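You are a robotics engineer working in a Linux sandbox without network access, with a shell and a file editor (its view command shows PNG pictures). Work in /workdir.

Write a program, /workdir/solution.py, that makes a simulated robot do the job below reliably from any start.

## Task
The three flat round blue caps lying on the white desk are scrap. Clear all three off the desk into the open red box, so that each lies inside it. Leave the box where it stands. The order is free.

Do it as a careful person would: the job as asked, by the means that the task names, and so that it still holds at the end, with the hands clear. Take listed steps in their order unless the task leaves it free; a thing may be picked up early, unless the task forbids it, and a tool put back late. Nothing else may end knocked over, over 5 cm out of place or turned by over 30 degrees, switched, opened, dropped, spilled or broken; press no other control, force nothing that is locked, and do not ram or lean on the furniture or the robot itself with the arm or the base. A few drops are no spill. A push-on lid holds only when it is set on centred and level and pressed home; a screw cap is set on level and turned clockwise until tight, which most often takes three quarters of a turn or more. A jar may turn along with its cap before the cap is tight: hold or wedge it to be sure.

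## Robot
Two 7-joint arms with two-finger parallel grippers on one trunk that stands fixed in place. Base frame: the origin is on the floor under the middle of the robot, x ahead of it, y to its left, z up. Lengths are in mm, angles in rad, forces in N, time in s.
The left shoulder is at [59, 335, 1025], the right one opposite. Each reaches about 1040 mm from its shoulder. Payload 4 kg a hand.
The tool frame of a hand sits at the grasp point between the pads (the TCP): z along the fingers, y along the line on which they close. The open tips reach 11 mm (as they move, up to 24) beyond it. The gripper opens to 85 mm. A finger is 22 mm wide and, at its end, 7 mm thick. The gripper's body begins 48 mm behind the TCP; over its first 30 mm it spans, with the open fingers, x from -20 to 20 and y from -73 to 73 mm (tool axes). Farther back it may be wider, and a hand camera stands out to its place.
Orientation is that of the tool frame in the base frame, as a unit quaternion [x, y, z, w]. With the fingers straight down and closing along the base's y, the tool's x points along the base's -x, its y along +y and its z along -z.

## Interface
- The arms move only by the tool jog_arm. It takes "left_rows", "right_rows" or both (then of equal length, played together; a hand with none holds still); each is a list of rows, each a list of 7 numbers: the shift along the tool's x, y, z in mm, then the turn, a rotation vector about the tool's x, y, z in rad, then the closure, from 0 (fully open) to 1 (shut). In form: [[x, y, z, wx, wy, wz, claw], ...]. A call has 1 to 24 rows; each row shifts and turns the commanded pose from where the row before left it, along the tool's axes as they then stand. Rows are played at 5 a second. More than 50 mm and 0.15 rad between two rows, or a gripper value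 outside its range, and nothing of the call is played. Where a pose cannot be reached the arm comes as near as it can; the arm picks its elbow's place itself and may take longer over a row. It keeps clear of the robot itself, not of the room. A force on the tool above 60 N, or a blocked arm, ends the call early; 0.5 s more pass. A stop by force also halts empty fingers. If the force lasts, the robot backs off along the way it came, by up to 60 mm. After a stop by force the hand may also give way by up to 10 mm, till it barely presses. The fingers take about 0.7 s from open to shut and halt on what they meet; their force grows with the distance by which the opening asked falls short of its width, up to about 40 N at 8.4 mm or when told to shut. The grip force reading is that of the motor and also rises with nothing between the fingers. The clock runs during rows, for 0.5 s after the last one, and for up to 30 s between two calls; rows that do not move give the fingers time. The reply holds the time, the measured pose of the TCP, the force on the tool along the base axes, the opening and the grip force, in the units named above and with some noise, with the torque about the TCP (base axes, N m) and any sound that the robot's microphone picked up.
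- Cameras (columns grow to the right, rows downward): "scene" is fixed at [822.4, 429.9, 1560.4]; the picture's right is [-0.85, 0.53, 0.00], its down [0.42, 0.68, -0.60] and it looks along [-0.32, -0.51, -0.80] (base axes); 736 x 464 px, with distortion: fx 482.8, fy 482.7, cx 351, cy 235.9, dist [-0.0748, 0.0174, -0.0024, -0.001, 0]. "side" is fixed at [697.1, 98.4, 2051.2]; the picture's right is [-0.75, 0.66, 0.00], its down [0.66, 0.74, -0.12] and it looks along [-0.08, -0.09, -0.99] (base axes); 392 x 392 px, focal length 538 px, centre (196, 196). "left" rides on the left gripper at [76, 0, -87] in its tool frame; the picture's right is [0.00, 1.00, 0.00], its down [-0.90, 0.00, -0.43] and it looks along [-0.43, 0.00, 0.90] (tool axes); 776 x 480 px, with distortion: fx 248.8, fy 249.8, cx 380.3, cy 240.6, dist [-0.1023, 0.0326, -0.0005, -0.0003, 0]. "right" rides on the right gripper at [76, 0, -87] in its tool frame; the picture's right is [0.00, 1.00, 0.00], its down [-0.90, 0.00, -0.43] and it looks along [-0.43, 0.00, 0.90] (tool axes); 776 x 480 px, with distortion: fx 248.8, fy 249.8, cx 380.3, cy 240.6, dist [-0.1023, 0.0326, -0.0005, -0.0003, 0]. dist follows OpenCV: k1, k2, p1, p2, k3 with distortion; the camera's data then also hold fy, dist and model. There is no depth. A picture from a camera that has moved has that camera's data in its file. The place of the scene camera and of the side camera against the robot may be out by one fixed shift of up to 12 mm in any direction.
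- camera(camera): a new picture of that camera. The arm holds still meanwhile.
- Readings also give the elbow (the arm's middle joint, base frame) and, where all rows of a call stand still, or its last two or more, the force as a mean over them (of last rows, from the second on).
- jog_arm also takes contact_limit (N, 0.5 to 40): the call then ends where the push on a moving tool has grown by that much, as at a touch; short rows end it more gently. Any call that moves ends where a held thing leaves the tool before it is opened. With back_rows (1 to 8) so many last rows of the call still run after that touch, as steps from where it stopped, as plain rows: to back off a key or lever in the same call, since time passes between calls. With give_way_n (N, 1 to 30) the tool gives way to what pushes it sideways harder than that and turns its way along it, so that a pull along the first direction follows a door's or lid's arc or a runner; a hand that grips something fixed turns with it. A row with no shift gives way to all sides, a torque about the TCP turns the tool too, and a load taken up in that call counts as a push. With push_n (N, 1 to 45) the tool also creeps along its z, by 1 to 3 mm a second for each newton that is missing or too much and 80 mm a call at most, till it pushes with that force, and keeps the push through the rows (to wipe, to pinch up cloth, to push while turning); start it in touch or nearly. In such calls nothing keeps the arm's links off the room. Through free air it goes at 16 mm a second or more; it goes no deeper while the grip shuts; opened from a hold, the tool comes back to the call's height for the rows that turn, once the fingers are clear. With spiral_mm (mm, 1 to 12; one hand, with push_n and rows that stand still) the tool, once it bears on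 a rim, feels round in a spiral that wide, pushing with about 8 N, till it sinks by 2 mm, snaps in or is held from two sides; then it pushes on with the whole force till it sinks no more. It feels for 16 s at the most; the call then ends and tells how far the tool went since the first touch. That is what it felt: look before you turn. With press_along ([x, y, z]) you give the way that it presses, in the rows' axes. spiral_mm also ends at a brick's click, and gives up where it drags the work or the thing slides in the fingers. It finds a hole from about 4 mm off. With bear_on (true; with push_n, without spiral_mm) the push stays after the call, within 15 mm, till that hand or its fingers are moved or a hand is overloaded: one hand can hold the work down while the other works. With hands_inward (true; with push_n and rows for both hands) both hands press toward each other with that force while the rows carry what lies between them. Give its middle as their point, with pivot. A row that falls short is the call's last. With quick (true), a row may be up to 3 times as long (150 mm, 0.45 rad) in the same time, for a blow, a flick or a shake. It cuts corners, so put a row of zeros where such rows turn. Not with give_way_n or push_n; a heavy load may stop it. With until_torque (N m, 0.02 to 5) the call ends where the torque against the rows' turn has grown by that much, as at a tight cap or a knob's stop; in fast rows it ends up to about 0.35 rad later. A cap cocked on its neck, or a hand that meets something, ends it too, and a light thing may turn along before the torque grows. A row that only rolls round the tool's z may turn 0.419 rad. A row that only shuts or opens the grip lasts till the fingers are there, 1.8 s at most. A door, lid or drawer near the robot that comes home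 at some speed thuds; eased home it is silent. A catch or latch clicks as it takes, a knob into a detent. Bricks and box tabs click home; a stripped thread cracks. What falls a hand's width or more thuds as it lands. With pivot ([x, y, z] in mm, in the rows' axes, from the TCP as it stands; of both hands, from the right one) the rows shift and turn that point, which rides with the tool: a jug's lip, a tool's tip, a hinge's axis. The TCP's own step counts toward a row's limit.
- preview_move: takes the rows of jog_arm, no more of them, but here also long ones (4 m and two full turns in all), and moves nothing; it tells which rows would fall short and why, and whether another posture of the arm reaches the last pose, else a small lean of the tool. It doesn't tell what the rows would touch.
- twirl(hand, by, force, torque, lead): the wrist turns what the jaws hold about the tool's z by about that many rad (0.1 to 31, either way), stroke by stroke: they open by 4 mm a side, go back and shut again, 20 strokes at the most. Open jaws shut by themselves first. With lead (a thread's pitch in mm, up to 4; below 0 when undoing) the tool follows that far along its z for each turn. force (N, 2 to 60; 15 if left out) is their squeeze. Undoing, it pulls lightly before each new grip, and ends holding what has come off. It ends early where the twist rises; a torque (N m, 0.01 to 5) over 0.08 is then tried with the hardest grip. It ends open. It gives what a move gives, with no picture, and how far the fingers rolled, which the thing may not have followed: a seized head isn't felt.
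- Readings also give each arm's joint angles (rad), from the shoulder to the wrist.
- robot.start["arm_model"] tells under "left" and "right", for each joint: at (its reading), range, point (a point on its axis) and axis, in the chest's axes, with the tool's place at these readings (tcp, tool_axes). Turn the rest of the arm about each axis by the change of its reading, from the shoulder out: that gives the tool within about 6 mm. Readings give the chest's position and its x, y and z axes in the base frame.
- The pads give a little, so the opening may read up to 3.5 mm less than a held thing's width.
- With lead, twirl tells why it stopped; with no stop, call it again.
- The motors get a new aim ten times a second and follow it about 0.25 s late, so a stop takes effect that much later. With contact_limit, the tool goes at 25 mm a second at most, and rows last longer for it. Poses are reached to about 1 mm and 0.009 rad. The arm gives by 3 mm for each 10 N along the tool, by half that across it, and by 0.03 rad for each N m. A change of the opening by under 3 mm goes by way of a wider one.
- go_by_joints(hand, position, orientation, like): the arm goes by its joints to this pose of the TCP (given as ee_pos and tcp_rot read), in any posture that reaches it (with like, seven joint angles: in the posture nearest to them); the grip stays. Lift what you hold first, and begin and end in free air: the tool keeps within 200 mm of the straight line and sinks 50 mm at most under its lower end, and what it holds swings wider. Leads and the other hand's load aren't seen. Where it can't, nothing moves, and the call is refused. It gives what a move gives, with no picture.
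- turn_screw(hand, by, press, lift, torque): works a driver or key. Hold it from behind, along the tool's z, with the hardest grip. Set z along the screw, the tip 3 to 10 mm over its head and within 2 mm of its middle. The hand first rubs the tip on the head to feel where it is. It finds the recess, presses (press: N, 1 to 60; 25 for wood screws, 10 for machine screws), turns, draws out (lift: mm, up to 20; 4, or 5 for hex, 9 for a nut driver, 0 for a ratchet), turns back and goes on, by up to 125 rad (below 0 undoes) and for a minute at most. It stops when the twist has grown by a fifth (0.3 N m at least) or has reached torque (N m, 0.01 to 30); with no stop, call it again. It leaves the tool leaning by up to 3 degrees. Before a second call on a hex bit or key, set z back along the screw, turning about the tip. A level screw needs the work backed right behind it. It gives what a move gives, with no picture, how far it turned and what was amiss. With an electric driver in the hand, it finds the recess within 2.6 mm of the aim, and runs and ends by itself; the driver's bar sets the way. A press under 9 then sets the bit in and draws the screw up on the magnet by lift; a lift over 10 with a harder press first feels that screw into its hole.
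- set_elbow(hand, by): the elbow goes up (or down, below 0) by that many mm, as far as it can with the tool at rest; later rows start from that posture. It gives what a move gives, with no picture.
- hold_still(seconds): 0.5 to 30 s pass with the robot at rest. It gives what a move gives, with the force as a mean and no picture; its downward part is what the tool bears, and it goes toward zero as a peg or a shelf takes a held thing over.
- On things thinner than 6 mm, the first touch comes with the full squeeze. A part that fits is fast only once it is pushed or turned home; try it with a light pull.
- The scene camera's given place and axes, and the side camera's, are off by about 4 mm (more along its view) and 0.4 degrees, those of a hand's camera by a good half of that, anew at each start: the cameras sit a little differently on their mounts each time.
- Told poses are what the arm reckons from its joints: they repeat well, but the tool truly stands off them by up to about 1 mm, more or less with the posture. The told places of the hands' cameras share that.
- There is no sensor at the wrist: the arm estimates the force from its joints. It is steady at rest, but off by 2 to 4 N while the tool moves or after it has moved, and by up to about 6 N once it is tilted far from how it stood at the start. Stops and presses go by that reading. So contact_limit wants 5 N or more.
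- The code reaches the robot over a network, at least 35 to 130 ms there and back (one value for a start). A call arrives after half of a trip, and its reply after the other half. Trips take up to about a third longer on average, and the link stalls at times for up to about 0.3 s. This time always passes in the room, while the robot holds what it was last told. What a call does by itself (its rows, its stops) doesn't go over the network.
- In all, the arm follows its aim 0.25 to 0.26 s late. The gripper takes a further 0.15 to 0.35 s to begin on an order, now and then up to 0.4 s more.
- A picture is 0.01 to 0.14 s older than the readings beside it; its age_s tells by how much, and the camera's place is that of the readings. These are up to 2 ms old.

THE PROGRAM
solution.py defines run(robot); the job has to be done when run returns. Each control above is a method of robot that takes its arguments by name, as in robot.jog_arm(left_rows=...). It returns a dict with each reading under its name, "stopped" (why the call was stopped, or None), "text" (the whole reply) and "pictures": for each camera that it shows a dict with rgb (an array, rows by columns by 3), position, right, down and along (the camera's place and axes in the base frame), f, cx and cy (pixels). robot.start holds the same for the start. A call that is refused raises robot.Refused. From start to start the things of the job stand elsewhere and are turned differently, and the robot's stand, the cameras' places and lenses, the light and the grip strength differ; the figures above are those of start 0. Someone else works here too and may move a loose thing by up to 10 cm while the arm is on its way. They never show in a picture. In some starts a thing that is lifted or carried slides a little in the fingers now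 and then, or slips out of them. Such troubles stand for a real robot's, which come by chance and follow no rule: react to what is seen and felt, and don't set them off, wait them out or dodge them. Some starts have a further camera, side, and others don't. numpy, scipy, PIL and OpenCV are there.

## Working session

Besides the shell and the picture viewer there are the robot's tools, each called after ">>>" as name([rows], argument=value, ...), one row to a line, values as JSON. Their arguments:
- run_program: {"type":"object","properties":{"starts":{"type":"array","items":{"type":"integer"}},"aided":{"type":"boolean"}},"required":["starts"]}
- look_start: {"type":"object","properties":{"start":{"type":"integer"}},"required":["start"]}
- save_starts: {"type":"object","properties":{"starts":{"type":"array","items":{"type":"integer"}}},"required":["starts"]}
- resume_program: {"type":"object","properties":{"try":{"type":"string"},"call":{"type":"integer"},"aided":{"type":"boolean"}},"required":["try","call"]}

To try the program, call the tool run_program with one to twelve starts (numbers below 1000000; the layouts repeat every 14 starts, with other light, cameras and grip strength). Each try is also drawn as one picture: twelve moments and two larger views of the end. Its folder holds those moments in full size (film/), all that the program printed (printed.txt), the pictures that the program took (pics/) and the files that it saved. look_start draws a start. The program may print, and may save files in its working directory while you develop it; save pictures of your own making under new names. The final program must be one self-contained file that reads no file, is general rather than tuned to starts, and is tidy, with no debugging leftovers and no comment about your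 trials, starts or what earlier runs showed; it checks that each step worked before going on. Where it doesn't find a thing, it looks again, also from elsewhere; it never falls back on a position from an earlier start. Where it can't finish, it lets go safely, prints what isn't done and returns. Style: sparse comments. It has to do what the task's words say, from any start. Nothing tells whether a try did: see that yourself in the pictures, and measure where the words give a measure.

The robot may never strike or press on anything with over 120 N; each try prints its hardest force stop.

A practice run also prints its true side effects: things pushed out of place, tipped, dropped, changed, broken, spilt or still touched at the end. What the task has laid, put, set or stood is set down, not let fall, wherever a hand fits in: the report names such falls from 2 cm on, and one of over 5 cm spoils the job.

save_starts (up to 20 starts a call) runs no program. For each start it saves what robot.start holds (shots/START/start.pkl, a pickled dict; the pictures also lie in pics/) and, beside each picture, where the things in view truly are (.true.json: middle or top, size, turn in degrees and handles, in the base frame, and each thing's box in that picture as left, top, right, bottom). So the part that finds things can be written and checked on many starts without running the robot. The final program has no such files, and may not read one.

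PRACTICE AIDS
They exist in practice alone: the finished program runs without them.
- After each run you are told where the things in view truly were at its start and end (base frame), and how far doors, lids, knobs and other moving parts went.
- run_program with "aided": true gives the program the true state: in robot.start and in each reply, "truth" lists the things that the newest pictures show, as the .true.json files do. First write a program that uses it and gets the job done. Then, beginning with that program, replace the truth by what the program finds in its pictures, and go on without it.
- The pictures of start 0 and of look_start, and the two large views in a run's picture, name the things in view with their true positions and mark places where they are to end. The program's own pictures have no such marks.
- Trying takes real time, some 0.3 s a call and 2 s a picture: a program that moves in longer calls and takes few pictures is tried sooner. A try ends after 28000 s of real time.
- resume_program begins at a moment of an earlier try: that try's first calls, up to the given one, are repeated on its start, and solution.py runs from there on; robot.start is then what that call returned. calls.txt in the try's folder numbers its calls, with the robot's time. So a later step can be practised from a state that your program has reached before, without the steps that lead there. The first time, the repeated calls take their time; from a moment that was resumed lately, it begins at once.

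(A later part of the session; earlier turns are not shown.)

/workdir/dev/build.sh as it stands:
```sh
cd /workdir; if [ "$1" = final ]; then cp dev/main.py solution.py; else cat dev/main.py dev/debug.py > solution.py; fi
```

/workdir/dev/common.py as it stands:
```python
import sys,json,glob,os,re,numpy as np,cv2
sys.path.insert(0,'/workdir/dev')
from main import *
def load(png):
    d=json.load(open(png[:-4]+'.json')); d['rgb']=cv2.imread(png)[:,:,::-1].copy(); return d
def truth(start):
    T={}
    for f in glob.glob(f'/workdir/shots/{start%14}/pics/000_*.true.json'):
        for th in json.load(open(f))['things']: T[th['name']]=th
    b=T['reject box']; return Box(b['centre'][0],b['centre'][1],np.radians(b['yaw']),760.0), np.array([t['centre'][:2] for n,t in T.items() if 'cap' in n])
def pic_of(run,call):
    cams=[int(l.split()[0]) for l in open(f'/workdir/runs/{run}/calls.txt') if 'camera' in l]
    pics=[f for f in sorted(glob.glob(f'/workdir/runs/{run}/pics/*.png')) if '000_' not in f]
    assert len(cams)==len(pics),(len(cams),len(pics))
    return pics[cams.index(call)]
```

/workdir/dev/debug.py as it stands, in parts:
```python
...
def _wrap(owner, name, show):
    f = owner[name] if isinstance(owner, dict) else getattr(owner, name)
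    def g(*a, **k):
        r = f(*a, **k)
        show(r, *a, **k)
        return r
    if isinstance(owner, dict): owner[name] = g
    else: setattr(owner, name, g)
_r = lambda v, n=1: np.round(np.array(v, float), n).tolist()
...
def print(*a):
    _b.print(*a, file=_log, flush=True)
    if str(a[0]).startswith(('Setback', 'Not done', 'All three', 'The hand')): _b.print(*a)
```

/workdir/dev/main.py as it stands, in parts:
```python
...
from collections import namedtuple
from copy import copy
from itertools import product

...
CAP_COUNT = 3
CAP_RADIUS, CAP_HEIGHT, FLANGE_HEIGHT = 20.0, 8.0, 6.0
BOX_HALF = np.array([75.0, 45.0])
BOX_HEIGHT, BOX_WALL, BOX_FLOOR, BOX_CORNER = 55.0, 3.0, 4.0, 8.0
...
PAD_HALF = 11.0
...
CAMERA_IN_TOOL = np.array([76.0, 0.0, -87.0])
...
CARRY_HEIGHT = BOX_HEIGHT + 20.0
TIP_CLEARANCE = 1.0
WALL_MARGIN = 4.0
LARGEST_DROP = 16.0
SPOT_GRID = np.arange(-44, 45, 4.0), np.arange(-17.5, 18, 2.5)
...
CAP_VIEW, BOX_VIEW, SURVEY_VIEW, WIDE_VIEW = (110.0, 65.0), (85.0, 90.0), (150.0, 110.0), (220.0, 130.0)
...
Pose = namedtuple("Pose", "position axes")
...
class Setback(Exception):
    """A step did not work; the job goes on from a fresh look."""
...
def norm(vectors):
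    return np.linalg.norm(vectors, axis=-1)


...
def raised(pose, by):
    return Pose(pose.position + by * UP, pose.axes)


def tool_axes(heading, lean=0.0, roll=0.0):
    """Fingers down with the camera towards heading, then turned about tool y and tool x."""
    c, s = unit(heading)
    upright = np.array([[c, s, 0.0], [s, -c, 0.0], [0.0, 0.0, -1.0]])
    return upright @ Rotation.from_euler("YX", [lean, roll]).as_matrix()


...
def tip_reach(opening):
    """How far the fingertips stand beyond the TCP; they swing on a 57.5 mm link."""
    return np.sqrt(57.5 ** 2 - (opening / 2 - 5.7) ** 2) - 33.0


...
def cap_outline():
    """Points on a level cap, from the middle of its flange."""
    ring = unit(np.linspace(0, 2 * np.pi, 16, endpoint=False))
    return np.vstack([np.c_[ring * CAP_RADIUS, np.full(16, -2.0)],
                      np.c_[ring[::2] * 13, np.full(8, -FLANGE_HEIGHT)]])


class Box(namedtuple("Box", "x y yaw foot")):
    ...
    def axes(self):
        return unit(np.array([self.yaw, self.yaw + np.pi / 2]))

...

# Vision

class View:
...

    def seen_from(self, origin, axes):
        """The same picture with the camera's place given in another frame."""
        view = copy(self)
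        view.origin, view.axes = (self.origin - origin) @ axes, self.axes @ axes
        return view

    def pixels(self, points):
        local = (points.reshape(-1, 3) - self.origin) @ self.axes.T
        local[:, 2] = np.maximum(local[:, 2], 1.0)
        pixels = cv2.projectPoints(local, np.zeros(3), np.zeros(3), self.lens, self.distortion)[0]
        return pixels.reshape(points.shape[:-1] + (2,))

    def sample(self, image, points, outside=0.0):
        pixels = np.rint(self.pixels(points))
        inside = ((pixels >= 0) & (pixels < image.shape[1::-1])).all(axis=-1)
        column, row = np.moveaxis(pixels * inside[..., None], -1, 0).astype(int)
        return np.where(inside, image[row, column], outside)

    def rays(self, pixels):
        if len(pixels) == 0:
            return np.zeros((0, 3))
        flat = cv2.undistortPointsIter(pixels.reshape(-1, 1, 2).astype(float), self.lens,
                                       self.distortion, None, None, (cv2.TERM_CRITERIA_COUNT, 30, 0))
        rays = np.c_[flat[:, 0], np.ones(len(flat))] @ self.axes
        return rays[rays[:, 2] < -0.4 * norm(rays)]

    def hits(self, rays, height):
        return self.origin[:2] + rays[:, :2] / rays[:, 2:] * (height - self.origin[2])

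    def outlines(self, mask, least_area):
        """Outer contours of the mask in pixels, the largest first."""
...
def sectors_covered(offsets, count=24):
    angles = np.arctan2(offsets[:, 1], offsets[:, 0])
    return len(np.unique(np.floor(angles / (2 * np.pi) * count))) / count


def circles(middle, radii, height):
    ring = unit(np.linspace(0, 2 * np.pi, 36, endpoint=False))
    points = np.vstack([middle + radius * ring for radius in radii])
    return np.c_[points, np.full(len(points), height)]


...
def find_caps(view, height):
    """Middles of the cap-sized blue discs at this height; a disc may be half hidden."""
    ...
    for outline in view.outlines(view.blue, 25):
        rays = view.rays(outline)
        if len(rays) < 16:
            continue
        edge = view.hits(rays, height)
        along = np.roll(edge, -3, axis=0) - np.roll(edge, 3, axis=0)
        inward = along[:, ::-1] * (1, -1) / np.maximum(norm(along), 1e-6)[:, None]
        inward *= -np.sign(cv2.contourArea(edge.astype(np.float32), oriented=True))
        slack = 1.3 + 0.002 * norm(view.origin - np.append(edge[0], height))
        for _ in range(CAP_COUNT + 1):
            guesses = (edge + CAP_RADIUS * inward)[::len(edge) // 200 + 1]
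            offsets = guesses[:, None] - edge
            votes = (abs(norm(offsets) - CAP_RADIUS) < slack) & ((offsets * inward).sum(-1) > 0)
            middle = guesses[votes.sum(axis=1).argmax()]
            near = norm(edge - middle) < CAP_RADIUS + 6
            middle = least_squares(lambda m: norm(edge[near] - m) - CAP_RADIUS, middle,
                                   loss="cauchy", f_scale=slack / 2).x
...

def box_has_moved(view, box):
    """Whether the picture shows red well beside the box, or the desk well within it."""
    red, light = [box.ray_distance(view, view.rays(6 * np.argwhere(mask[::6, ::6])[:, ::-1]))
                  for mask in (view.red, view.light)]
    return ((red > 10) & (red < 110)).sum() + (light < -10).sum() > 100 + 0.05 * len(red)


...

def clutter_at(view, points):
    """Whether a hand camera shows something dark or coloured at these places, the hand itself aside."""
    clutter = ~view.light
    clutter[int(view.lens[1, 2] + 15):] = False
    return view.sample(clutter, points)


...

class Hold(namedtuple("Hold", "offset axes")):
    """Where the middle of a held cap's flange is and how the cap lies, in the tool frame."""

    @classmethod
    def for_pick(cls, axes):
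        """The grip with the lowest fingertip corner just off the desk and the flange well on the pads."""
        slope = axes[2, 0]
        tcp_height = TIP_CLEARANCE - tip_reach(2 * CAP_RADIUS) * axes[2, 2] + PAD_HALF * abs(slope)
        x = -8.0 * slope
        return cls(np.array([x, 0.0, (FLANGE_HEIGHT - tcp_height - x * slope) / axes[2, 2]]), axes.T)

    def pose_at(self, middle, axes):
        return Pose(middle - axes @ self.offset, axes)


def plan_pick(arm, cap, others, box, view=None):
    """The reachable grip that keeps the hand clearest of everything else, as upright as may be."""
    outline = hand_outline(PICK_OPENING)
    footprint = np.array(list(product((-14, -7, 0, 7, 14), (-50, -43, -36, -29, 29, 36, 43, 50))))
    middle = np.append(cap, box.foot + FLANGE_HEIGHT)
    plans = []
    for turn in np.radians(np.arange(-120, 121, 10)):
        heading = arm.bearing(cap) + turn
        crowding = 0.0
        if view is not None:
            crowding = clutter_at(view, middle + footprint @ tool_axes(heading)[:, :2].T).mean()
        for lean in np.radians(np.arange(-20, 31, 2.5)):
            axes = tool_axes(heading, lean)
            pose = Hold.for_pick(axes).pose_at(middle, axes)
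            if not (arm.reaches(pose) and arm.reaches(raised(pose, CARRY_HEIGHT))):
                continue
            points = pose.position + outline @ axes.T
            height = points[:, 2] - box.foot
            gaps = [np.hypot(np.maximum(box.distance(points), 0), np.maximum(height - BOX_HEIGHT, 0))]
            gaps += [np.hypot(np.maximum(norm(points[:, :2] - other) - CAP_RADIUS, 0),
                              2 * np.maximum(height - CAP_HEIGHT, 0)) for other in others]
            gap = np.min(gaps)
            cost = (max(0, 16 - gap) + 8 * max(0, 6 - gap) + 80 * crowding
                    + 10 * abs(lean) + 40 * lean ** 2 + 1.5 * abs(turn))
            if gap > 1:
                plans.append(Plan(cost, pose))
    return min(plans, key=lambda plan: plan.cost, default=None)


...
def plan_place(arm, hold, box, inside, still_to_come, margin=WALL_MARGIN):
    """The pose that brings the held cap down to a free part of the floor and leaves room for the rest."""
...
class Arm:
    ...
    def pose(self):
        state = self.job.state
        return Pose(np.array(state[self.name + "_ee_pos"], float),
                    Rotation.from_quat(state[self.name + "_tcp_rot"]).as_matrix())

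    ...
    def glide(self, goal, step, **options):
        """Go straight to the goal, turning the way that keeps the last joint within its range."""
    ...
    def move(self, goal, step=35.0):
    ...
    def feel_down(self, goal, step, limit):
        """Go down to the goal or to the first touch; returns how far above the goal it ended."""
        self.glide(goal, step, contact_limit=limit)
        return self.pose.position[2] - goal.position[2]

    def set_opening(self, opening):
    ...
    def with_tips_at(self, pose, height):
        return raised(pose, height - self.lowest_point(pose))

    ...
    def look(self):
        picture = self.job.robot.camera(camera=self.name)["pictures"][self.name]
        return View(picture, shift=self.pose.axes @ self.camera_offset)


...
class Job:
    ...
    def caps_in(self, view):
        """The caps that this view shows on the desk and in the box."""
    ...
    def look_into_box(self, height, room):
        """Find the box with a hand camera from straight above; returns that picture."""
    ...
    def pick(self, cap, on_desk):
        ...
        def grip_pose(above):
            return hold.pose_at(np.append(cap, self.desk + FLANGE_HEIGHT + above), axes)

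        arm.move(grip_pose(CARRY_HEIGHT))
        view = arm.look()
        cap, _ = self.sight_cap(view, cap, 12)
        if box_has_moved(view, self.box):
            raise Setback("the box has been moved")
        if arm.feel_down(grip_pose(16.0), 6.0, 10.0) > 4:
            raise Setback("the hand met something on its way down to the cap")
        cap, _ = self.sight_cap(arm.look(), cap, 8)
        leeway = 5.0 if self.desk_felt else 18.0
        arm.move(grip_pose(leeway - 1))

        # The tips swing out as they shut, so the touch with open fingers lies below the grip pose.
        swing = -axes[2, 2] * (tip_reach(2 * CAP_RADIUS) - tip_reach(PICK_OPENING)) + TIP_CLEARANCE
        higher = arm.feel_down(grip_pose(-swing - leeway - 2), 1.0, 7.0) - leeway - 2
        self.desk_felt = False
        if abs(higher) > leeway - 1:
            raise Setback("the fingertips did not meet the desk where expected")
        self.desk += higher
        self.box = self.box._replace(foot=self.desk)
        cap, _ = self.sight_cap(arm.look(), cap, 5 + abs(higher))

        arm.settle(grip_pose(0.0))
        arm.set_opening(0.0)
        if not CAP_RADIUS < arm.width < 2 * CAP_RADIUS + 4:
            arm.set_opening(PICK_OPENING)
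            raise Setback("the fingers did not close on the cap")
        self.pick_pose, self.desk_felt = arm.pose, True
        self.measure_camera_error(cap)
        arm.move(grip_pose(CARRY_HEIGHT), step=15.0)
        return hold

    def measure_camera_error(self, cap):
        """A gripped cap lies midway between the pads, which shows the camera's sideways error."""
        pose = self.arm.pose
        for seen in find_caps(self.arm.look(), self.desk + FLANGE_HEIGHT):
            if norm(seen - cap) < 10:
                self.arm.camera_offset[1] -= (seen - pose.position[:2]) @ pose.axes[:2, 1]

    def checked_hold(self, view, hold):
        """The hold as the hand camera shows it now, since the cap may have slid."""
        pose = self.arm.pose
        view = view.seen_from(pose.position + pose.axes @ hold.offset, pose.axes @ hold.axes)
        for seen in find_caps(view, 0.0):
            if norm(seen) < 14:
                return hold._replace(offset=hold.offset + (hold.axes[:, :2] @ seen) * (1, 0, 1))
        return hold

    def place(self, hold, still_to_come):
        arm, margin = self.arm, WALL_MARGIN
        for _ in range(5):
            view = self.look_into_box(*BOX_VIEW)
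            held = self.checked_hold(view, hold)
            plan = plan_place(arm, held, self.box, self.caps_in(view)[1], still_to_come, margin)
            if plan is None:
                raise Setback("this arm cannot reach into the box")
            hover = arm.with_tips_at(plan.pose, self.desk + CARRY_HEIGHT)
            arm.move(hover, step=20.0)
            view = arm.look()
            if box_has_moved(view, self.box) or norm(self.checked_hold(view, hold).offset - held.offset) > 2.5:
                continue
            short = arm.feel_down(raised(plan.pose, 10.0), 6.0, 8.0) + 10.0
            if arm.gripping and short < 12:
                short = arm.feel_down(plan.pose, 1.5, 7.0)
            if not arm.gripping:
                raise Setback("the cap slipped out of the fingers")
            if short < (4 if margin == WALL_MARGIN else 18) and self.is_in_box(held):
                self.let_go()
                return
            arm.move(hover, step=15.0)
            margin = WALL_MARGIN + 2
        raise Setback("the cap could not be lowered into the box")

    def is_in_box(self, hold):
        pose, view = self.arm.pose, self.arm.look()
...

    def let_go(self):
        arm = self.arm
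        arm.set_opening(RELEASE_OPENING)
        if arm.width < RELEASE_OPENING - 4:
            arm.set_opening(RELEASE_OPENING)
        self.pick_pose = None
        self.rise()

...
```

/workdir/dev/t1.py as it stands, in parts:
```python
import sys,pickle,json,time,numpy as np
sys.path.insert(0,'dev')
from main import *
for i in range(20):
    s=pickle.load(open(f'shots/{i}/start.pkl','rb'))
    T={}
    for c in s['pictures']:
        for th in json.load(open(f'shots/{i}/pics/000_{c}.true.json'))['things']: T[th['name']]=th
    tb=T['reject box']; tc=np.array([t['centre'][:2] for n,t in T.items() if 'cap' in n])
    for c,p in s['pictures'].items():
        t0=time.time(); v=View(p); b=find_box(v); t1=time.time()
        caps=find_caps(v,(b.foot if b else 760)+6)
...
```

View /workdir/dev/hold.png

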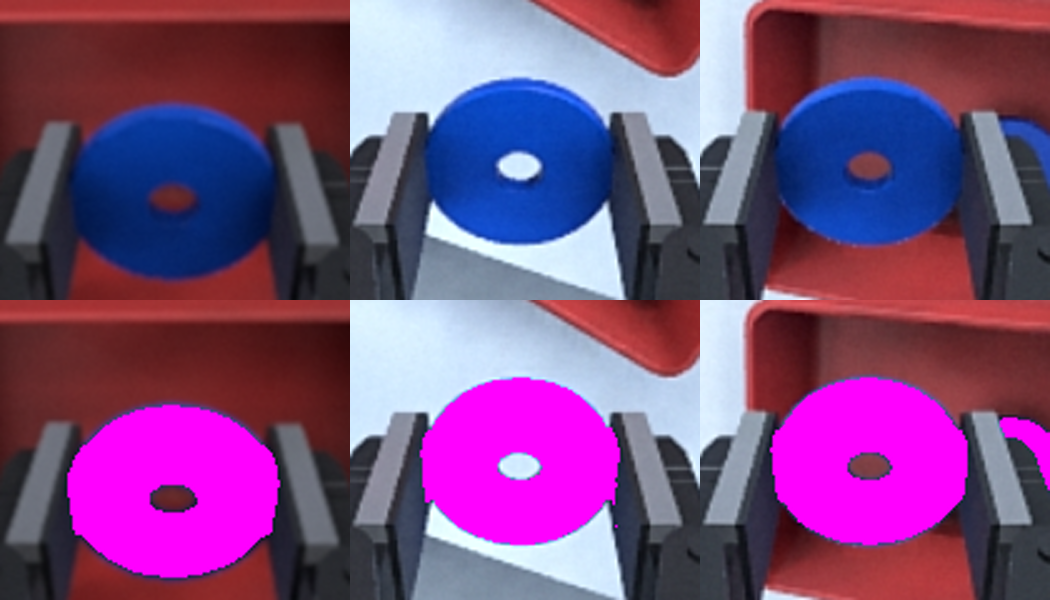

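```bash
cd /workdir && cp dev/main.py dev/main_v2.py && python3 - <<'E'
s=open('dev/main.py').read()
def rep(a,b,n=1):
    global s
    assert s.count(a)==n,(a,s.count(a))
    s=s.replace(a,b)
rep('''        slack = 1.3 + 0.002''','''        # Seen at a slant, the flange's side widens the outline.
        edge += inward * FLANGE_HALF * abs((rays[:, :2] / rays[:, 2:] * inward).sum(axis=1, keepdims=True))
        slack = 1.3 + 0.002''')
rep("CAP_RADIUS, CAP_HEIGHT, FLANGE_HEIGHT = 20.0, 8.0, 6.0","CAP_RADIUS, CAP_HEIGHT, FLANGE_HEIGHT, FLANGE_HALF = 20.0, 8.0, 6.0, 2.0")
rep("np.full(16, -2.0)","np.full(16, -FLANGE_HALF)")
open('dev/main.py','w').write(s)
E
cat > dev/t6.py <<'E'
from common import *
import main, main_v2, importlib
from multiprocessing import Pool
A=np.array([[0,1,0],[-0.9,0,-0.43],[-0.43,0,0.9]]); A=A/norm(A)[:,None]
def job(f):
    p=load(f); v=View(p)
    if v.blue[255:310,350:410].mean()<0.6: return None
    R=v.axes.T@A; pos=v.origin-R@CAMERA_IN_TOOL
    if pos[2]<845 or abs(R[2,2])<0.9: return None
    h=Hold.for_pick(tool_axes(0.)); w=v.seen_from(pos+R@h.offset,R@h.axes)
    return f[5:].replace('/pics/',' ')[:-4],[[np.round(c,1).tolist() for c in m.find_caps(w,0.) if norm(c)<14] for m in (main_v2,main)]
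fs=[f for pat in sys.argv[1:] for f in sorted(glob.glob(f'runs/{pat}/pics/*_[lr]*.png'))]
with Pool(2) as p: R=[r for r in p.map(job,fs) if r]
for k in (0,1):
    d=[b[1][k][0][0]-a[1][k][0][0] for a,b in zip(R,R[1:]) if a[0][:12]==b[0][:12] and int(b[0][12:15])-int(a[0][12:15])<4 and a[1][k] and b[1][k]]
    print(len(R),'unseen',sum(not r[1][k] for r in R),'pairs',len(d),'std',np.std(d).round(2),'max',np.max(np.abs(d)).round(1))
E
python3 dev/t6.py '010*' '009_start1?'; python3 dev/t1.py | awk '{print}' | python3 -c "
import sys,re
L=sys.stdin.read().split('\n'); import collections
c=collections.Counter()
for l in L:
    m=re.match(r'(\d+) (\w+) (.*) \[([^\]]*)\] [\d.]+ [\d.]+$',l)
    if m: e=[float(x) for x in m.group(4).split(',') if x.strip()]; c[m.group(2),'ok']+=sum(x<35 for x in e); c[m.group(2),'false']+=sum(x>=35 for x in e); c[m.group(2),'n']+=1
print(sorted(c.items()))"
```

```text
110 unseen 2 pairs 53 std 0.64 max 3.2
110 unseen 0 pairs 55 std 0.73 max 4.9
[(('left', 'false'), 0), (('left', 'n'), 20), (('left', 'ok'), 56), (('right', 'false'), 2), (('right', 'n'), 20), (('right', 'ok'), 59), (('scene', 'false'), 1), (('scene', 'n'), 20), (('scene', 'ok'), 60), (('side', 'false'), 1), (('side', 'n'), 20), (('side', 'ok'), 60)]
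```

```bash
cd /workdir && cat >> dev/t6.py <<'E'
for a,b in zip(R,R[1:]):
    if a[0][:12]==b[0][:12] and int(b[0][12:15])-int(a[0][12:15])<4 and a[1][1] and b[1][1] and abs(b[1][1][0][0]-a[1][1][0][0])>0.8: print(a,b)
E
python3 dev/t6.py '010*' '009_start1?'
```

```text
110 unseen 2 pairs 53 std 0.64 max 3.2
110 unseen 0 pairs 55 std 0.73 max 4.9
('010_start24 046_left', [[[-1.9, 0.9]], [[-2.5, 0.7]]]) ('010_start24 049_left', [[], [[-7.4, 2.3]]])
('010_start24 107_left', [[[-2.1, 0.7]], [[-1.9, 0.6]]]) ('010_start24 110_left', [[[-2.8, 0.7]], [[-3.3, 0.8]]])
('009_start14 063_right', [[[1.6, -0.5]], [[0.5, -0.3]]]) ('009_start14 066_right', [[[1.0, -0.1]], [[-0.4, -0.2]]])
```

```bash
cd /workdir && grep -E "adopt|camerr|slid|caps desk" runs/010_start24/log.txt | head -24 | cut -c1-130; grep -h adopt runs/0{06,09,10}*/log.txt | sed 's/.*cam \[//; s/\]//' | awk -F', ' '{print $3}' | sort -n | sed -n '1p;$p'
```

```text
    adopt [678.3, 46.9, -48.0, 758.7] cam [0.0, 0.0, 0.0]
    adopt [678.4, 46.8, 132.0, 758.8] cam [0.0, 0.0, 0.0]
    caps desk [[539.3, -133.4], [526.1, 8.3], [587.8, 210.2]] box []
    caps desk [[590.7, 207.3], [531.6, 9.0], [545.5, -128.8]] box []
    caps desk [[541.2, -131.7], [528.1, 9.6], [589.8, 211.9]] box []
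    caps desk [[541.0, -130.8]] box []
    caps desk [[583.3, -66.5]] box []
    adopt [678.5, 47.0, -48.0, 759.0] cam [0.0, 0.0, 0.0]
    caps desk [[581.1, -70.8], [526.5, 8.3], [587.8, 210.4]] box []
    caps desk [[590.8, 207.3], [586.0, -68.3], [531.6, 9.0]] box []
    caps desk [[582.3, -69.9], [527.4, 9.1], [588.9, 210.5]] box []
    caps desk [[581.9, -69.2], [527.0, 9.7]] box []
    caps desk [[581.7, -69.1], [525.0, 11.9]] box []
    caps desk [[582.3, -69.0], [529.5, 7.5]] box []
    camerr [0.0, 1.3, 0.0] desk 759.7
    adopt [678.5, 45.4, -48.0, 759.7] cam [0.5, 1.3, -1.2]
    slid [-1.3, 0.0, 0.0] 
    caps desk [[525.9, 6.8], [587.4, 209.3]] box []
    slid [0.0, 0.0, 0.0] UNSEEN
    adopt [678.1, 45.7, -48.0, 759.7] cam [0.4, 1.3, -0.9]
    caps desk [[525.9, 7.2], [587.5, 208.8]] box [[693.2, 59.5]]
    caps desk [[591.4, 207.2], [532.4, 9.2]] box []
    caps desk [[526.8, 6.8], [588.4, 208.6]] box []
    caps desk [[526.7, 7.8], [588.4, 210.2]] box [[695.2, 60.7]]
-8.9
5.6
```

```bash
cd /workdir && python3 - <<'E'
import sys,pickle; sys.path.insert(0,'dev')
from common import *
for st in range(19,31):
    p=load(f'runs/010_start{st}/pics/000_left.png'); print(st,p['f'],p['cx'],p['cy'],p['rgb'].shape[:2],end=' | ')
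print()
O=[]
for i in range(20):
    s=pickle.load(open(f'shots/{i}/start.pkl','rb'))
    for c in ('left','right'):
        R=Rotation.from_quat(s[c+'_tcp_rot']).as_matrix(); O.append(np.r_[(np.array(s['pictures'][c]['position'])-s[c+'_ee_pos'])@R,np.array(s['pictures'][c]['along'])@R])
print(np.min(O,0).round(2),np.max(O,0).round(2))
v=View(load('runs/010_start24/pics/049_left.png'))
A=np.array([[0,1,0],[-0.9,0,-0.43],[-0.43,0,0.9]]); A=A/norm(A)[:,None]
R=v.axes.T@A; pos=v.origin-R@CAMERA_IN_TOOL; print(pos)
h=Hold.for_pick(tool_axes(0.)); w=v.seen_from(pos+R@h.offset,R@h.axes)
o=w.outlines(w.blue,25)[0]; e=w.hits(w.rays(o),0.); print(e.min(0),e.max(0))
E
```

```text
19 248.8 380.3 240.6 (480, 776) | 20 248.8 380.3 240.6 (480, 776) | 21 248.8 380.3 240.6 (480, 776) | 22 248.8 380.3 240.6 (480, 776) | 23 248.8 380.3 240.6 (480, 776) | 24 248.8 380.3 240.6 (480, 776) | 25 248.8 380.3 240.6 (480, 776) | 26 248.8 380.3 240.6 (480, 776) | 27 248.8 380.3 240.6 (480, 776) | 28 248.8 380.3 240.6 (480, 776) | 29 248.8 380.3 240.6 (480, 776) | 30 248.8 380.3 240.6 (480, 776) | 
[ 74.8   -1.5  -88.1   -0.43  -0.     0.9 ] [ 76.82   1.22 -86.65  -0.43   0.     0.9 ]
[691.64999073  56.43271287 857.57674952]
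[-30.71065507 -21.4854256 ] [14.66814819 23.09820996]
```

```bash
cd /workdir && python3 - <<'E'
import sys; sys.path.insert(0,'dev')
from common import *
ims=[]
for n in ('043','046','049','053'):
    p=load(f'runs/010_start24/pics/{n}_left.png'); im=p['rgb'][:,:,::-1].copy()
    x=cv2.resize(im[220:350,310:450],None,fx=2.3,fy=2.3,interpolation=cv2.INTER_CUBIC)
    for r in range(0,300,50): cv2.line(x,(0,r),(400,r),(0,255,255),1)
    ims.append(x)
cv2.imwrite('dev/hold.png',np.hstack(ims))
E
dev/lg runs/010_start24/log.txt | sed -n 42,60p
```

```text
  t=52.1 left rows=1  p=[582.3,-69.4,783.8] w=58.3 F=[0.0,1.1,1.2] q4=0.908 
  t=54.1 left rows=2  p=[582.5,-69.3,784.1] w=39.2 F=[-0.4,1.2,1.5] q4=0.908 
    camerr [0.0,1.3,0.0] desk 759.7
  t=55.8 left rows=5  p=[581.6,-69.0,858.7] w=39.2 F=[-0.4,1.0,0.4] q4=0.836 
  t=57.8 left rows=7  p=[610.4,79.4,867.5] w=39.2 F=[0.1,0.6,0.4] q4=1.129 
    box [678.0,45.6,-48.0,758.6]
    adopt [678.5,45.4,-48.0,759.7] cam [0.5,1.3,-1.2]
    slid [-1.3,0.0,0.0] 
    caps desk [[525.9,6.8],[587.4,209.3]] box []
PLACE uv [-0.0,17.5] xy [691.5,57.1] drop 2.6 h 42.0 tilt 5.0 inside []
  t=61.0 left rows=10  p=[691.3,56.4,858.0] w=39.2 F=[1.1,-0.1,-0.2] q4=0.698 
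    slid [0.0,0.0,0.0] UNSEEN
  t=64.1 left rows=10 L8.0} p=[691.7,56.3,798.6] w=39.2 F=[0.6,0.0,0.9] q4=0.768 
  t=66.0 left rows=7 L7.0} p=[691.0,56.7,788.8] w=39.2 F=[1.6,0.5,-0.5] q4=0.799 
  t=67.4 left rows=2  p=[690.9,56.8,788.6] w=46.8 F=[1.6,0.5,-0.1] q4=0.799 
  t=69.0 left rows=5  p=[691.2,57.4,859.0] w=46.8 F=[0.7,-0.1,0.1] q4=0.716 
  t=71.5 left rows=10  p=[610.1,78.8,932.5] w=58.0 F=[1.4,1.2,0.2] q4=1.031 
    box [678.3,45.6,-48.0,760.0]
    adopt [678.1,45.7,-48.0,759.7] cam [0.4,1.3,-0.9]
```

View /workdir/dev/hold.png

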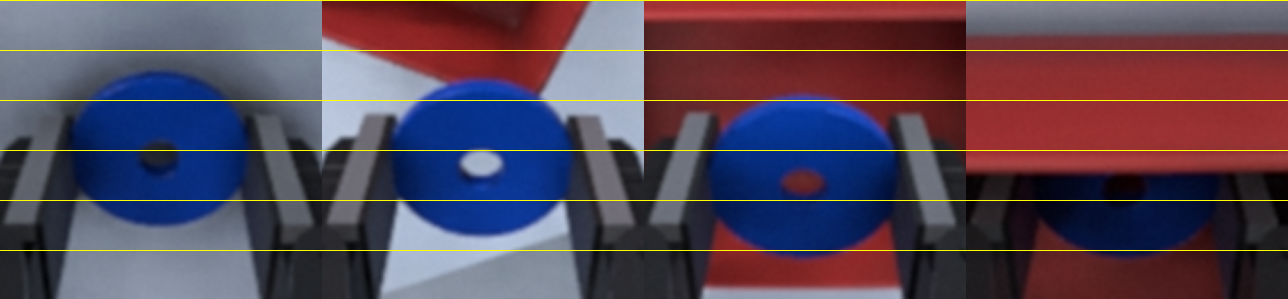

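```bash
cd /workdir && cat > dev/t7.py <<'E'
from common import *
from multiprocessing import Pool
A=np.array([[0,1,0],[-0.9,0,-0.43],[-0.43,0,0.9]]); A=A/norm(A)[:,None]
def job(f):
    p=load(f); v=View(p)
    if v.blue[255:310,350:410].mean()<0.6: return None
    R=v.axes.T@A; pos=v.origin-R@CAMERA_IN_TOOL
    h=Hold.for_pick(tool_axes(0.)); w=v.seen_from(pos+R@h.offset,R@h.axes)
    rays=np.vstack([w.rays(o) for o in w.outlines(w.blue,300)]); e=w.hits(rays,0.); rays=rays[(norm(e)<36)&(abs(e[:,1])<18.5)]
    def res(x):
        T=Rotation.from_rotvec([0,np.radians(x[3]),0]).as_matrix()
        o=(w.origin-x[:3])@T; r=rays@T
        return np.min([norm(o[:2]+r[:,:2]/r[:,2:]*(z-o[2])) for z in (-2,0,2)],axis=0)-20
    x=np.zeros(4)
    for s in (3,0.5): fit=least_squares(res,x,loss='cauchy',f_scale=s); x=fit.x
    return f[5:].replace('/pics/',' ')[:-4],round(pos[2]),x,np.median(abs(fit.fun))
fs=[f for pat in sys.argv[1:] for f in sorted(glob.glob(f'runs/{pat}/pics/*_[lr]*.png'))]
with Pool(2) as p: R=[r for r in p.map(job,fs) if r]
ref=None; line=''; big=0; n=0
for a,b in zip([None]+R,R):
    if b[1]<835: ref=b; 
    elif ref is not None and ref[0][:12]==b[0][:12]:
        d=b[2]-ref[2]; n+=1
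        if abs(d[0])>1.5 or abs(d[2])>2.5 or abs(d[3])>4: print(b[0],'dx,dz,tilt',np.round(d[[0,2,3]],1),round(b[3],2))
print(n)
E
python3 dev/t7.py '010*' '009*' '006*' '005_start[2357]'
```

```text
010_start19 034_left dx,dz,tilt [-1.7 -2.4  1.7] 0.17
010_start20 097_left dx,dz,tilt [-0.7 -1.5  4.3] 0.24
010_start21 033_left dx,dz,tilt [ 0.4 -4.5 67.1] 0.18
010_start21 035_left dx,dz,tilt [-0.7 -1.9  4.6] 0.1
010_start23 076_right dx,dz,tilt [-0.1 -4.4 69.8] 0.26
010_start24 046_left dx,dz,tilt [-1.8  1.1  0.4] 0.14
010_start24 049_left dx,dz,tilt [-2.4  6.8  0.4] 0.13
010_start28 033_right dx,dz,tilt [-1.9 -2.9  4.3] 0.12
010_start28 035_right dx,dz,tilt [-1.1 -2.1  4.2] 0.14
010_start28 066_left dx,dz,tilt [3.1 2.1 4.7] 0.12
010_start28 068_left dx,dz,tilt [3.4 2.4 4.9] 0.14
010_start28 098_left dx,dz,tilt [-2.1 -2.8  0.4] 0.2
010_start29 038_right dx,dz,tilt [ 0.7 -3.4 68.9] 0.24
010_start30 062_right dx,dz,tilt [-1.6  1.3  0.3] 0.12
010_start30 064_right dx,dz,tilt [-0.6  2.7 -0.4] 0.14
010_start30 103_left dx,dz,tilt [-1.6 -2.4  2.3] 0.15
009_start10 033_left dx,dz,tilt [-1.6 -2.4  1. ] 0.14
009_start10 063_left dx,dz,tilt [-1.5 -2.3  1.5] 0.15
009_start14 032_left dx,dz,tilt [18.4 14.2 16.6] 0.11
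009_start14 035_left dx,dz,tilt [17.8 13.2 18.6] 0.19
009_start14 063_right dx,dz,tilt [-1.3 -2.7  3.8] 0.11
009_start14 066_right dx,dz,tilt [-1.4 -0.9  7.9] 0.15
009_start15 069_right dx,dz,tilt [ 0.4 -3.8 68.5] 0.18
009_start15 098_left dx,dz,tilt [ 0.2  5.3 -0.4] 0.14
009_start15 101_left dx,dz,tilt [ 0.3  5.1 -0.3] 0.13
009_start16 095_left dx,dz,tilt [-1.8 -2.4  1. ] 0.12
009_start17 031_right dx,dz,tilt [-0.7 -5.2 71. ] 0.25
009_start18 038_left dx,dz,tilt [-1.8 -2.3  0.5] 0.14
006_start13 076_right dx,dz,tilt [-1.6 -2.5  1.7] 0.11
006_start6 031_left dx,dz,tilt [-1.8 -2.2  0. ] 0.17
006_start6 033_left dx,dz,tilt [-2.1 -2.8  0.5] 0.16
006_start6 061_right dx,dz,tilt [-1.9 -3.1  3.4] 0.11
006_start6 064_right dx,dz,tilt [-2.  -2.6  5.9] 0.14
006_start9 064_right dx,dz,tilt [-0.3 -4.8 67. ] 0.26
005_start2 063_left dx,dz,tilt [-2.  -2.8  1.7] 0.13
005_start2 095_right dx,dz,tilt [-1.6 -2.5  1.7] 0.1
005_start5 033_left dx,dz,tilt [ 0.1 -3.9 69.4] 0.26
005_start7 031_left dx,dz,tilt [ 0.2 -3.2 55.6] 0.17
005_start7 062_left dx,dz,tilt [ 0.9 -3.6 64.9] 0.23
005_start7 064_left dx,dz,tilt [-1.6 -3.5  7.1] 0.16
005_start7 067_left dx,dz,tilt [ 0.9 -3.5 65.2] 0.22
005_start7 069_left dx,dz,tilt [-1.5 -3.3  6.7] 0.17
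005_start7 071_left dx,dz,tilt [ 0.8 -3.7 65. ] 0.22
005_start7 074_left dx,dz,tilt [ 0.8 -3.7 64.9] 0.22
005_start7 076_left dx,dz,tilt [-1.5 -3.3  6.8] 0.17
005_start7 079_left dx,dz,tilt [ 0.8 -3.6 65.1] 0.22
005_start7 137_left dx,dz,tilt [11.1  8.1 12.3] 0.15
005_start7 139_left dx,dz,tilt [11.3  8.3 12.5] 0.14
005_start7 142_left dx,dz,tilt [11.1  8.  12.4] 0.15
005_start7 144_left dx,dz,tilt [11.5  8.7 12. ] 0.14
005_start7 146_left dx,dz,tilt [11.2  8.1 12.3] 0.16
005_start7 148_left dx,dz,tilt [11.4  8.5 12.3] 0.15
005_start7 150_left dx,dz,tilt [11.2  8.1 12.4] 0.15
005_start7 153_left dx,dz,tilt [11.5  8.7 12.1] 0.14
005_start7 155_left dx,dz,tilt [11.1  8.  12.3] 0.16
005_start7 157_left dx,dz,tilt [11.4  8.6 12.3] 0.15
005_start7 184_left dx,dz,tilt [18.4 14.7 14.7] 0.15
005_start7 187_left dx,dz,tilt [18.7 15.3 14.6] 0.13
183
```

```bash
cd /workdir && python3 - <<'E'
s=open('dev/main.py').read()
def rep(a,b,n=1):
    global s
    assert s.count(a)==n,(a,s.count(a))
    s=s.replace(a,b)
def between(a,b,new):
    global s
    i=s.index(a); j=s.index(b,i); s=s[:i]+new+s[j:]

# Hold moves to the geometry part and gets a lean
between("class Hold(","def plan_pick(","")
rep('''# Vision
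''','''class Hold(namedtuple("Hold", "offset lean")):
    """Where the middle of a held cap's flange is in the tool frame, and at which lean it lies level."""

    @classmethod
    def for_pick(cls, axes):
        """The grip with the lowest fingertip corner just off the desk and the flange well on the pads."""
        slope = axes[2, 0]
        tcp_height = TIP_CLEARANCE - tip_reach(2 * CAP_RADIUS) * axes[2, 2] + PAD_HALF * abs(slope)
        x = -8.0 * slope
        z = (FLANGE_HEIGHT - tcp_height - x * slope) / axes[2, 2]
        return cls(np.array([x, 0.0, z]), np.arcsin(slope))

    @property
    def axes(self):
        return tool_axes(0.0, self.lean).T

    def cap_at(self, pose):
        return Pose(pose.position + pose.axes @ self.offset, pose.axes @ self.axes)

    def pose_at(self, middle, axes):
        return Pose(middle - axes @ self.offset, axes)


# Vision
''')
between("    def seen_from(","    def pixels(","")
rep("from copy import copy\n","")
rep('''def box_has_moved(''','''def find_hold(view, pose, hold):
    """Fit the held cap to its outline, since it may slide or tip between the pads; None if it does not show."""
    def changed(values):
        return Hold(hold.offset + values[:3], hold.lean + values[3] / 40)

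    def on_faces(rays, values):
        cap = changed(values).cap_at(pose)
        origin, rays = (view.origin - cap.position) @ cap.axes, rays @ cap.axes
        faces = np.array([0.0, -FLANGE_HALF, FLANGE_HALF])[:, None, None]
        return origin[:2] + rays[:, :2] / rays[:, 2:] * (faces - origin[2])

    rays = view.rays(np.vstack(view.outlines(view.blue, 300) + [np.zeros((0, 2))]))
    values = np.zeros(4)
    for reach, scale in ((14.0, 3.0), (3.0, 0.5)):
        edge = on_faces(rays, values)[0]
        clear_of_pads = abs(edge[:, 1]) < CAP_RADIUS - 1.5
        near = rays[clear_of_pads & (abs(norm(edge) - CAP_RADIUS) < reach)]
        if len(near) < 80:
            return None
        fit = least_squares(lambda v: np.append(norm(on_faces(near, v)).min(axis=0) - CAP_RADIUS, 0.1 * v),
                            values, bounds=(-15, 15), loss="cauchy", f_scale=scale)
        values = fit.x
    matched = on_faces(near[abs(fit.fun[:-4]) < 0.7], values)[0]
    return changed(values) if sectors_covered(matched) > 0.55 else None


def box_has_moved(''')
between("    def measure_camera_error(","    def let_go(",'''    def checked_hold(self, view, hold):
        """The hold as it now is. The cap lies midway between the pads, which shows the camera's sideways error."""
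        seen = find_hold(view, self.arm.pose, hold)
        if seen is None:
            return hold
        self.arm.camera_offset[1] -= seen.offset[1]
        return seen._replace(offset=seen.offset * (1, 0, 1))

    def place(self, hold, still_to_come):
        arm, margin = self.arm, WALL_MARGIN
        for attempt in range(5):
            view = self.look_into_box(*BOX_VIEW)
            hold = self.checked_hold(view, hold)
            plan = plan_place(arm, hold, self.box, self.caps_in(view)[1], still_to_come, margin)
            if plan is None:
                raise Setback("this arm cannot reach into the box")
            hover = arm.with_tips_at(plan.pose, self.desk + CARRY_HEIGHT)
            arm.move(hover, step=20.0)
            view = arm.look()
            if box_has_moved(view, self.box) or norm(self.checked_hold(view, hold).offset - hold.offset) > 4:
                continue
            if not arm.feel_down(raised(plan.pose, 10.0), 6.0, 8.0):
                arm.feel_down(plan.pose, 1.5, 7.0)
            if not arm.gripping:
                raise Setback("the cap slipped out of the fingers")
            cap = hold.cap_at(arm.pose).position
            drop = cap[2] - self.desk - BOX_FLOOR - FLANGE_HEIGHT
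            if drop < LARGEST_DROP + 3 + 3 * attempt and lies_on_red(arm.look(), cap[:2], self.desk):
                self.let_go()
                return
            arm.move(hover, step=15.0)
            margin = WALL_MARGIN + 2
        raise Setback("the cap could not be lowered into the box")

''')
rep('''def clutter_at(''','''def lies_on_red(view, cap, desk):
    """Whether more of the box than of the desk shows round the cap."""
    around = circles(cap, (CAP_RADIUS + 8, CAP_RADIUS + 16), desk + BOX_FLOOR)
    return view.sample(view.red, around).mean() > view.sample(view.light, around).mean()


def clutter_at(''')
rep('''        self.measure_camera_error(cap)
        arm.move(grip_pose(CARRY_HEIGHT), step=15.0)
        return hold
''','''        arm.move(grip_pose(CARRY_HEIGHT), step=15.0)
        return self.checked_hold(arm.look(), hold)
''')
rep('''        """Go down to the goal or to the first touch; returns how far above the goal it ended."""
        self.glide(goal, step, contact_limit=limit)
        return self.pose.position[2] - goal.position[2]
''','''        """Go down to the goal or to the first touch; returns whether it was stopped."""
        return self.glide(goal, step, contact_limit=limit) is not None
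''')
rep("if arm.feel_down(grip_pose(16.0), 6.0, 10.0) > 4:","if arm.feel_down(grip_pose(16.0), 6.0, 10.0):")
rep('''        higher = arm.feel_down(grip_pose(-swing - leeway - 2), 1.0, 7.0) - leeway - 2
''','''        arm.feel_down(grip_pose(-swing - leeway - 2), 1.0, 7.0)
        higher = arm.pose.position[2] - grip_pose(-swing).position[2]
''')
rep("LARGEST_DROP = 16.0","LARGEST_DROP = 15.0")
open('dev/main.py','w').write(s)
d=open('dev/debug.py').read()
import re
d=re.sub(r"_wrap\(Job, 'measure_camera_error'.*\n","",d)
d=re.sub(r"_wrap\(Job, 'checked_hold'.*\n","_wrap(globals(), 'find_hold', lambda r, v, p, h: print('    slid', r and _r(np.r_[r.offset - h.offset, np.degrees(r.lean - h.lean)])))\n",d)
open('dev/debug.py','w').write(d)
E
cat > dev/t8.py <<'E'
from common import *
from multiprocessing import Pool
import time
A=np.array([[0,1,0],[-0.9,0,-0.43],[-0.43,0,0.9]]); A=A/norm(A)[:,None]
def job(f):
    p=load(f); v=View(p)
    if v.blue[255:310,350:410].mean()<0.6: return None
    R=v.axes.T@A; pos=v.origin-R@CAMERA_IN_TOOL
    h=Hold.for_pick(tool_axes(0.)); t=time.time(); s=find_hold(v,Pose(pos,R),h)
    return f[5:].replace('/pics/',' ')[:-4],round(pos[2]),None if s is None else np.r_[s.offset-h.offset,np.degrees(s.lean)],time.time()-t
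fs=[f for pat in sys.argv[1:] for f in sorted(glob.glob(f'runs/{pat}/pics/*_[lr]*.png'))]
with Pool(2) as p: R=[r for r in p.map(job,fs) if r and r[1]>840]
print(len(R),'none',[r[0] for r in R if r[2] is None],np.mean([r[3] for r in R]))
D=[]
for a,b in zip(R,R[1:]):
    if a[0][:12]==b[0][:12] and int(b[0][-9:].strip()[:3] if 0 else re.search(r' (\d+)_',b[0]).group(1))-int(re.search(r' (\d+)_',a[0]).group(1))<5 and a[2] is not None and b[2] is not None:
        d=b[2]-a[2]; D.append(d)
        if norm(d[:3])>2.8: print(b[0],np.round(a[2],1),np.round(b[2],1))
print(len(D),np.std(D,0).round(2), np.mean([r[2] for r in R if r[2] is not None],0).round(1))
E
python3 dev/t8.py '010*' '009*' '006*'
```

```text
143 none [] 0.01722786143109515
010_start24 049_left [-2.2 -0.8 -0.5 -1.3] [-2.3 -0.8 -6.8 -2. ]
010_start29 067_right [-1.3  0.2  5.   0.3] [ 0.6 -0.   2.2 -2.8]
009_start18 111_right [ 3.1 -1.3 -4.9 -1.6] [ 1.3 -1.  -2.2 -1. ]
006_start6 095_left [-5.5  0.8 10.  12.4] [-3.8  0.6  7.6 11.2]
72 [0.68 0.13 1.3  1.37] [-1.3 -0.3  1.8  2. ]
```

```bash
cd /workdir && python3 - <<'E'
s=open('dev/main.py').read()
def rep(a,b,n=1):
    global s
    assert s.count(a)==n,(a,s.count(a))
    s=s.replace(a,b)
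rep('''        return self.checked_hold(arm.look(), hold)
''','''        self.checked_hold(arm.look(), hold)
        return hold
''')
rep('''        arm.feel_down(grip_pose(-swing - leeway - 2), 1.0, 7.0)
''','''        touched = arm.feel_down(grip_pose(-swing - leeway - 2), 1.0, 7.0)
''')
rep("if abs(higher) > leeway - 1:","if not touched or higher > leeway - 1:")
open('dev/main.py','w').write(s)
E
cat > dev/inject.py <<'E'

# ---- development: drop the cap on purpose ----
import os as _os
_rng = np.random.default_rng()
_left = [2]
_orig_play = Arm.play
def _drop_play(arm, steps, **k):
    moving = np.abs(np.array(steps)[:, :3]).sum() > 25
    if arm.gripping and moving and _left[0] and _rng.random() < 0.3:
        _left[0] -= 1
        n = len(steps); j = int(_rng.integers(0, n))
        rows = [[*map(float, s), 1.0 if i < j else 0.4] for i, s in enumerate(steps)][:min(j + 2, 23)] + [[0, 0, 0, 0, 0, 0, 0.4]]
        arm.job.state.update(arm.job.robot.jog_arm(**{arm.name + '_rows': rows}, **k))
        arm.job.state.update(arm.job.robot.jog_arm(**{arm.name + '_rows': [[0, 0, 0, 0, 0, 0, 0.4]] * 2}))
        arm.job.state.update(arm.job.robot.jog_arm(**{arm.name + '_rows': [[0, 0, 0, 0, 0, 0, 1.0]] * 2}))
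        print('Setback INJECTED drop at', arm.job.state[arm.name + '_ee_pos'], arm.width)
        return 'injected'
    return _orig_play(arm, steps, **k)
Arm.play = _drop_play
E
sh dev/build.sh; cat dev/inject.py >> solution.py
```

```text
(no output)
```

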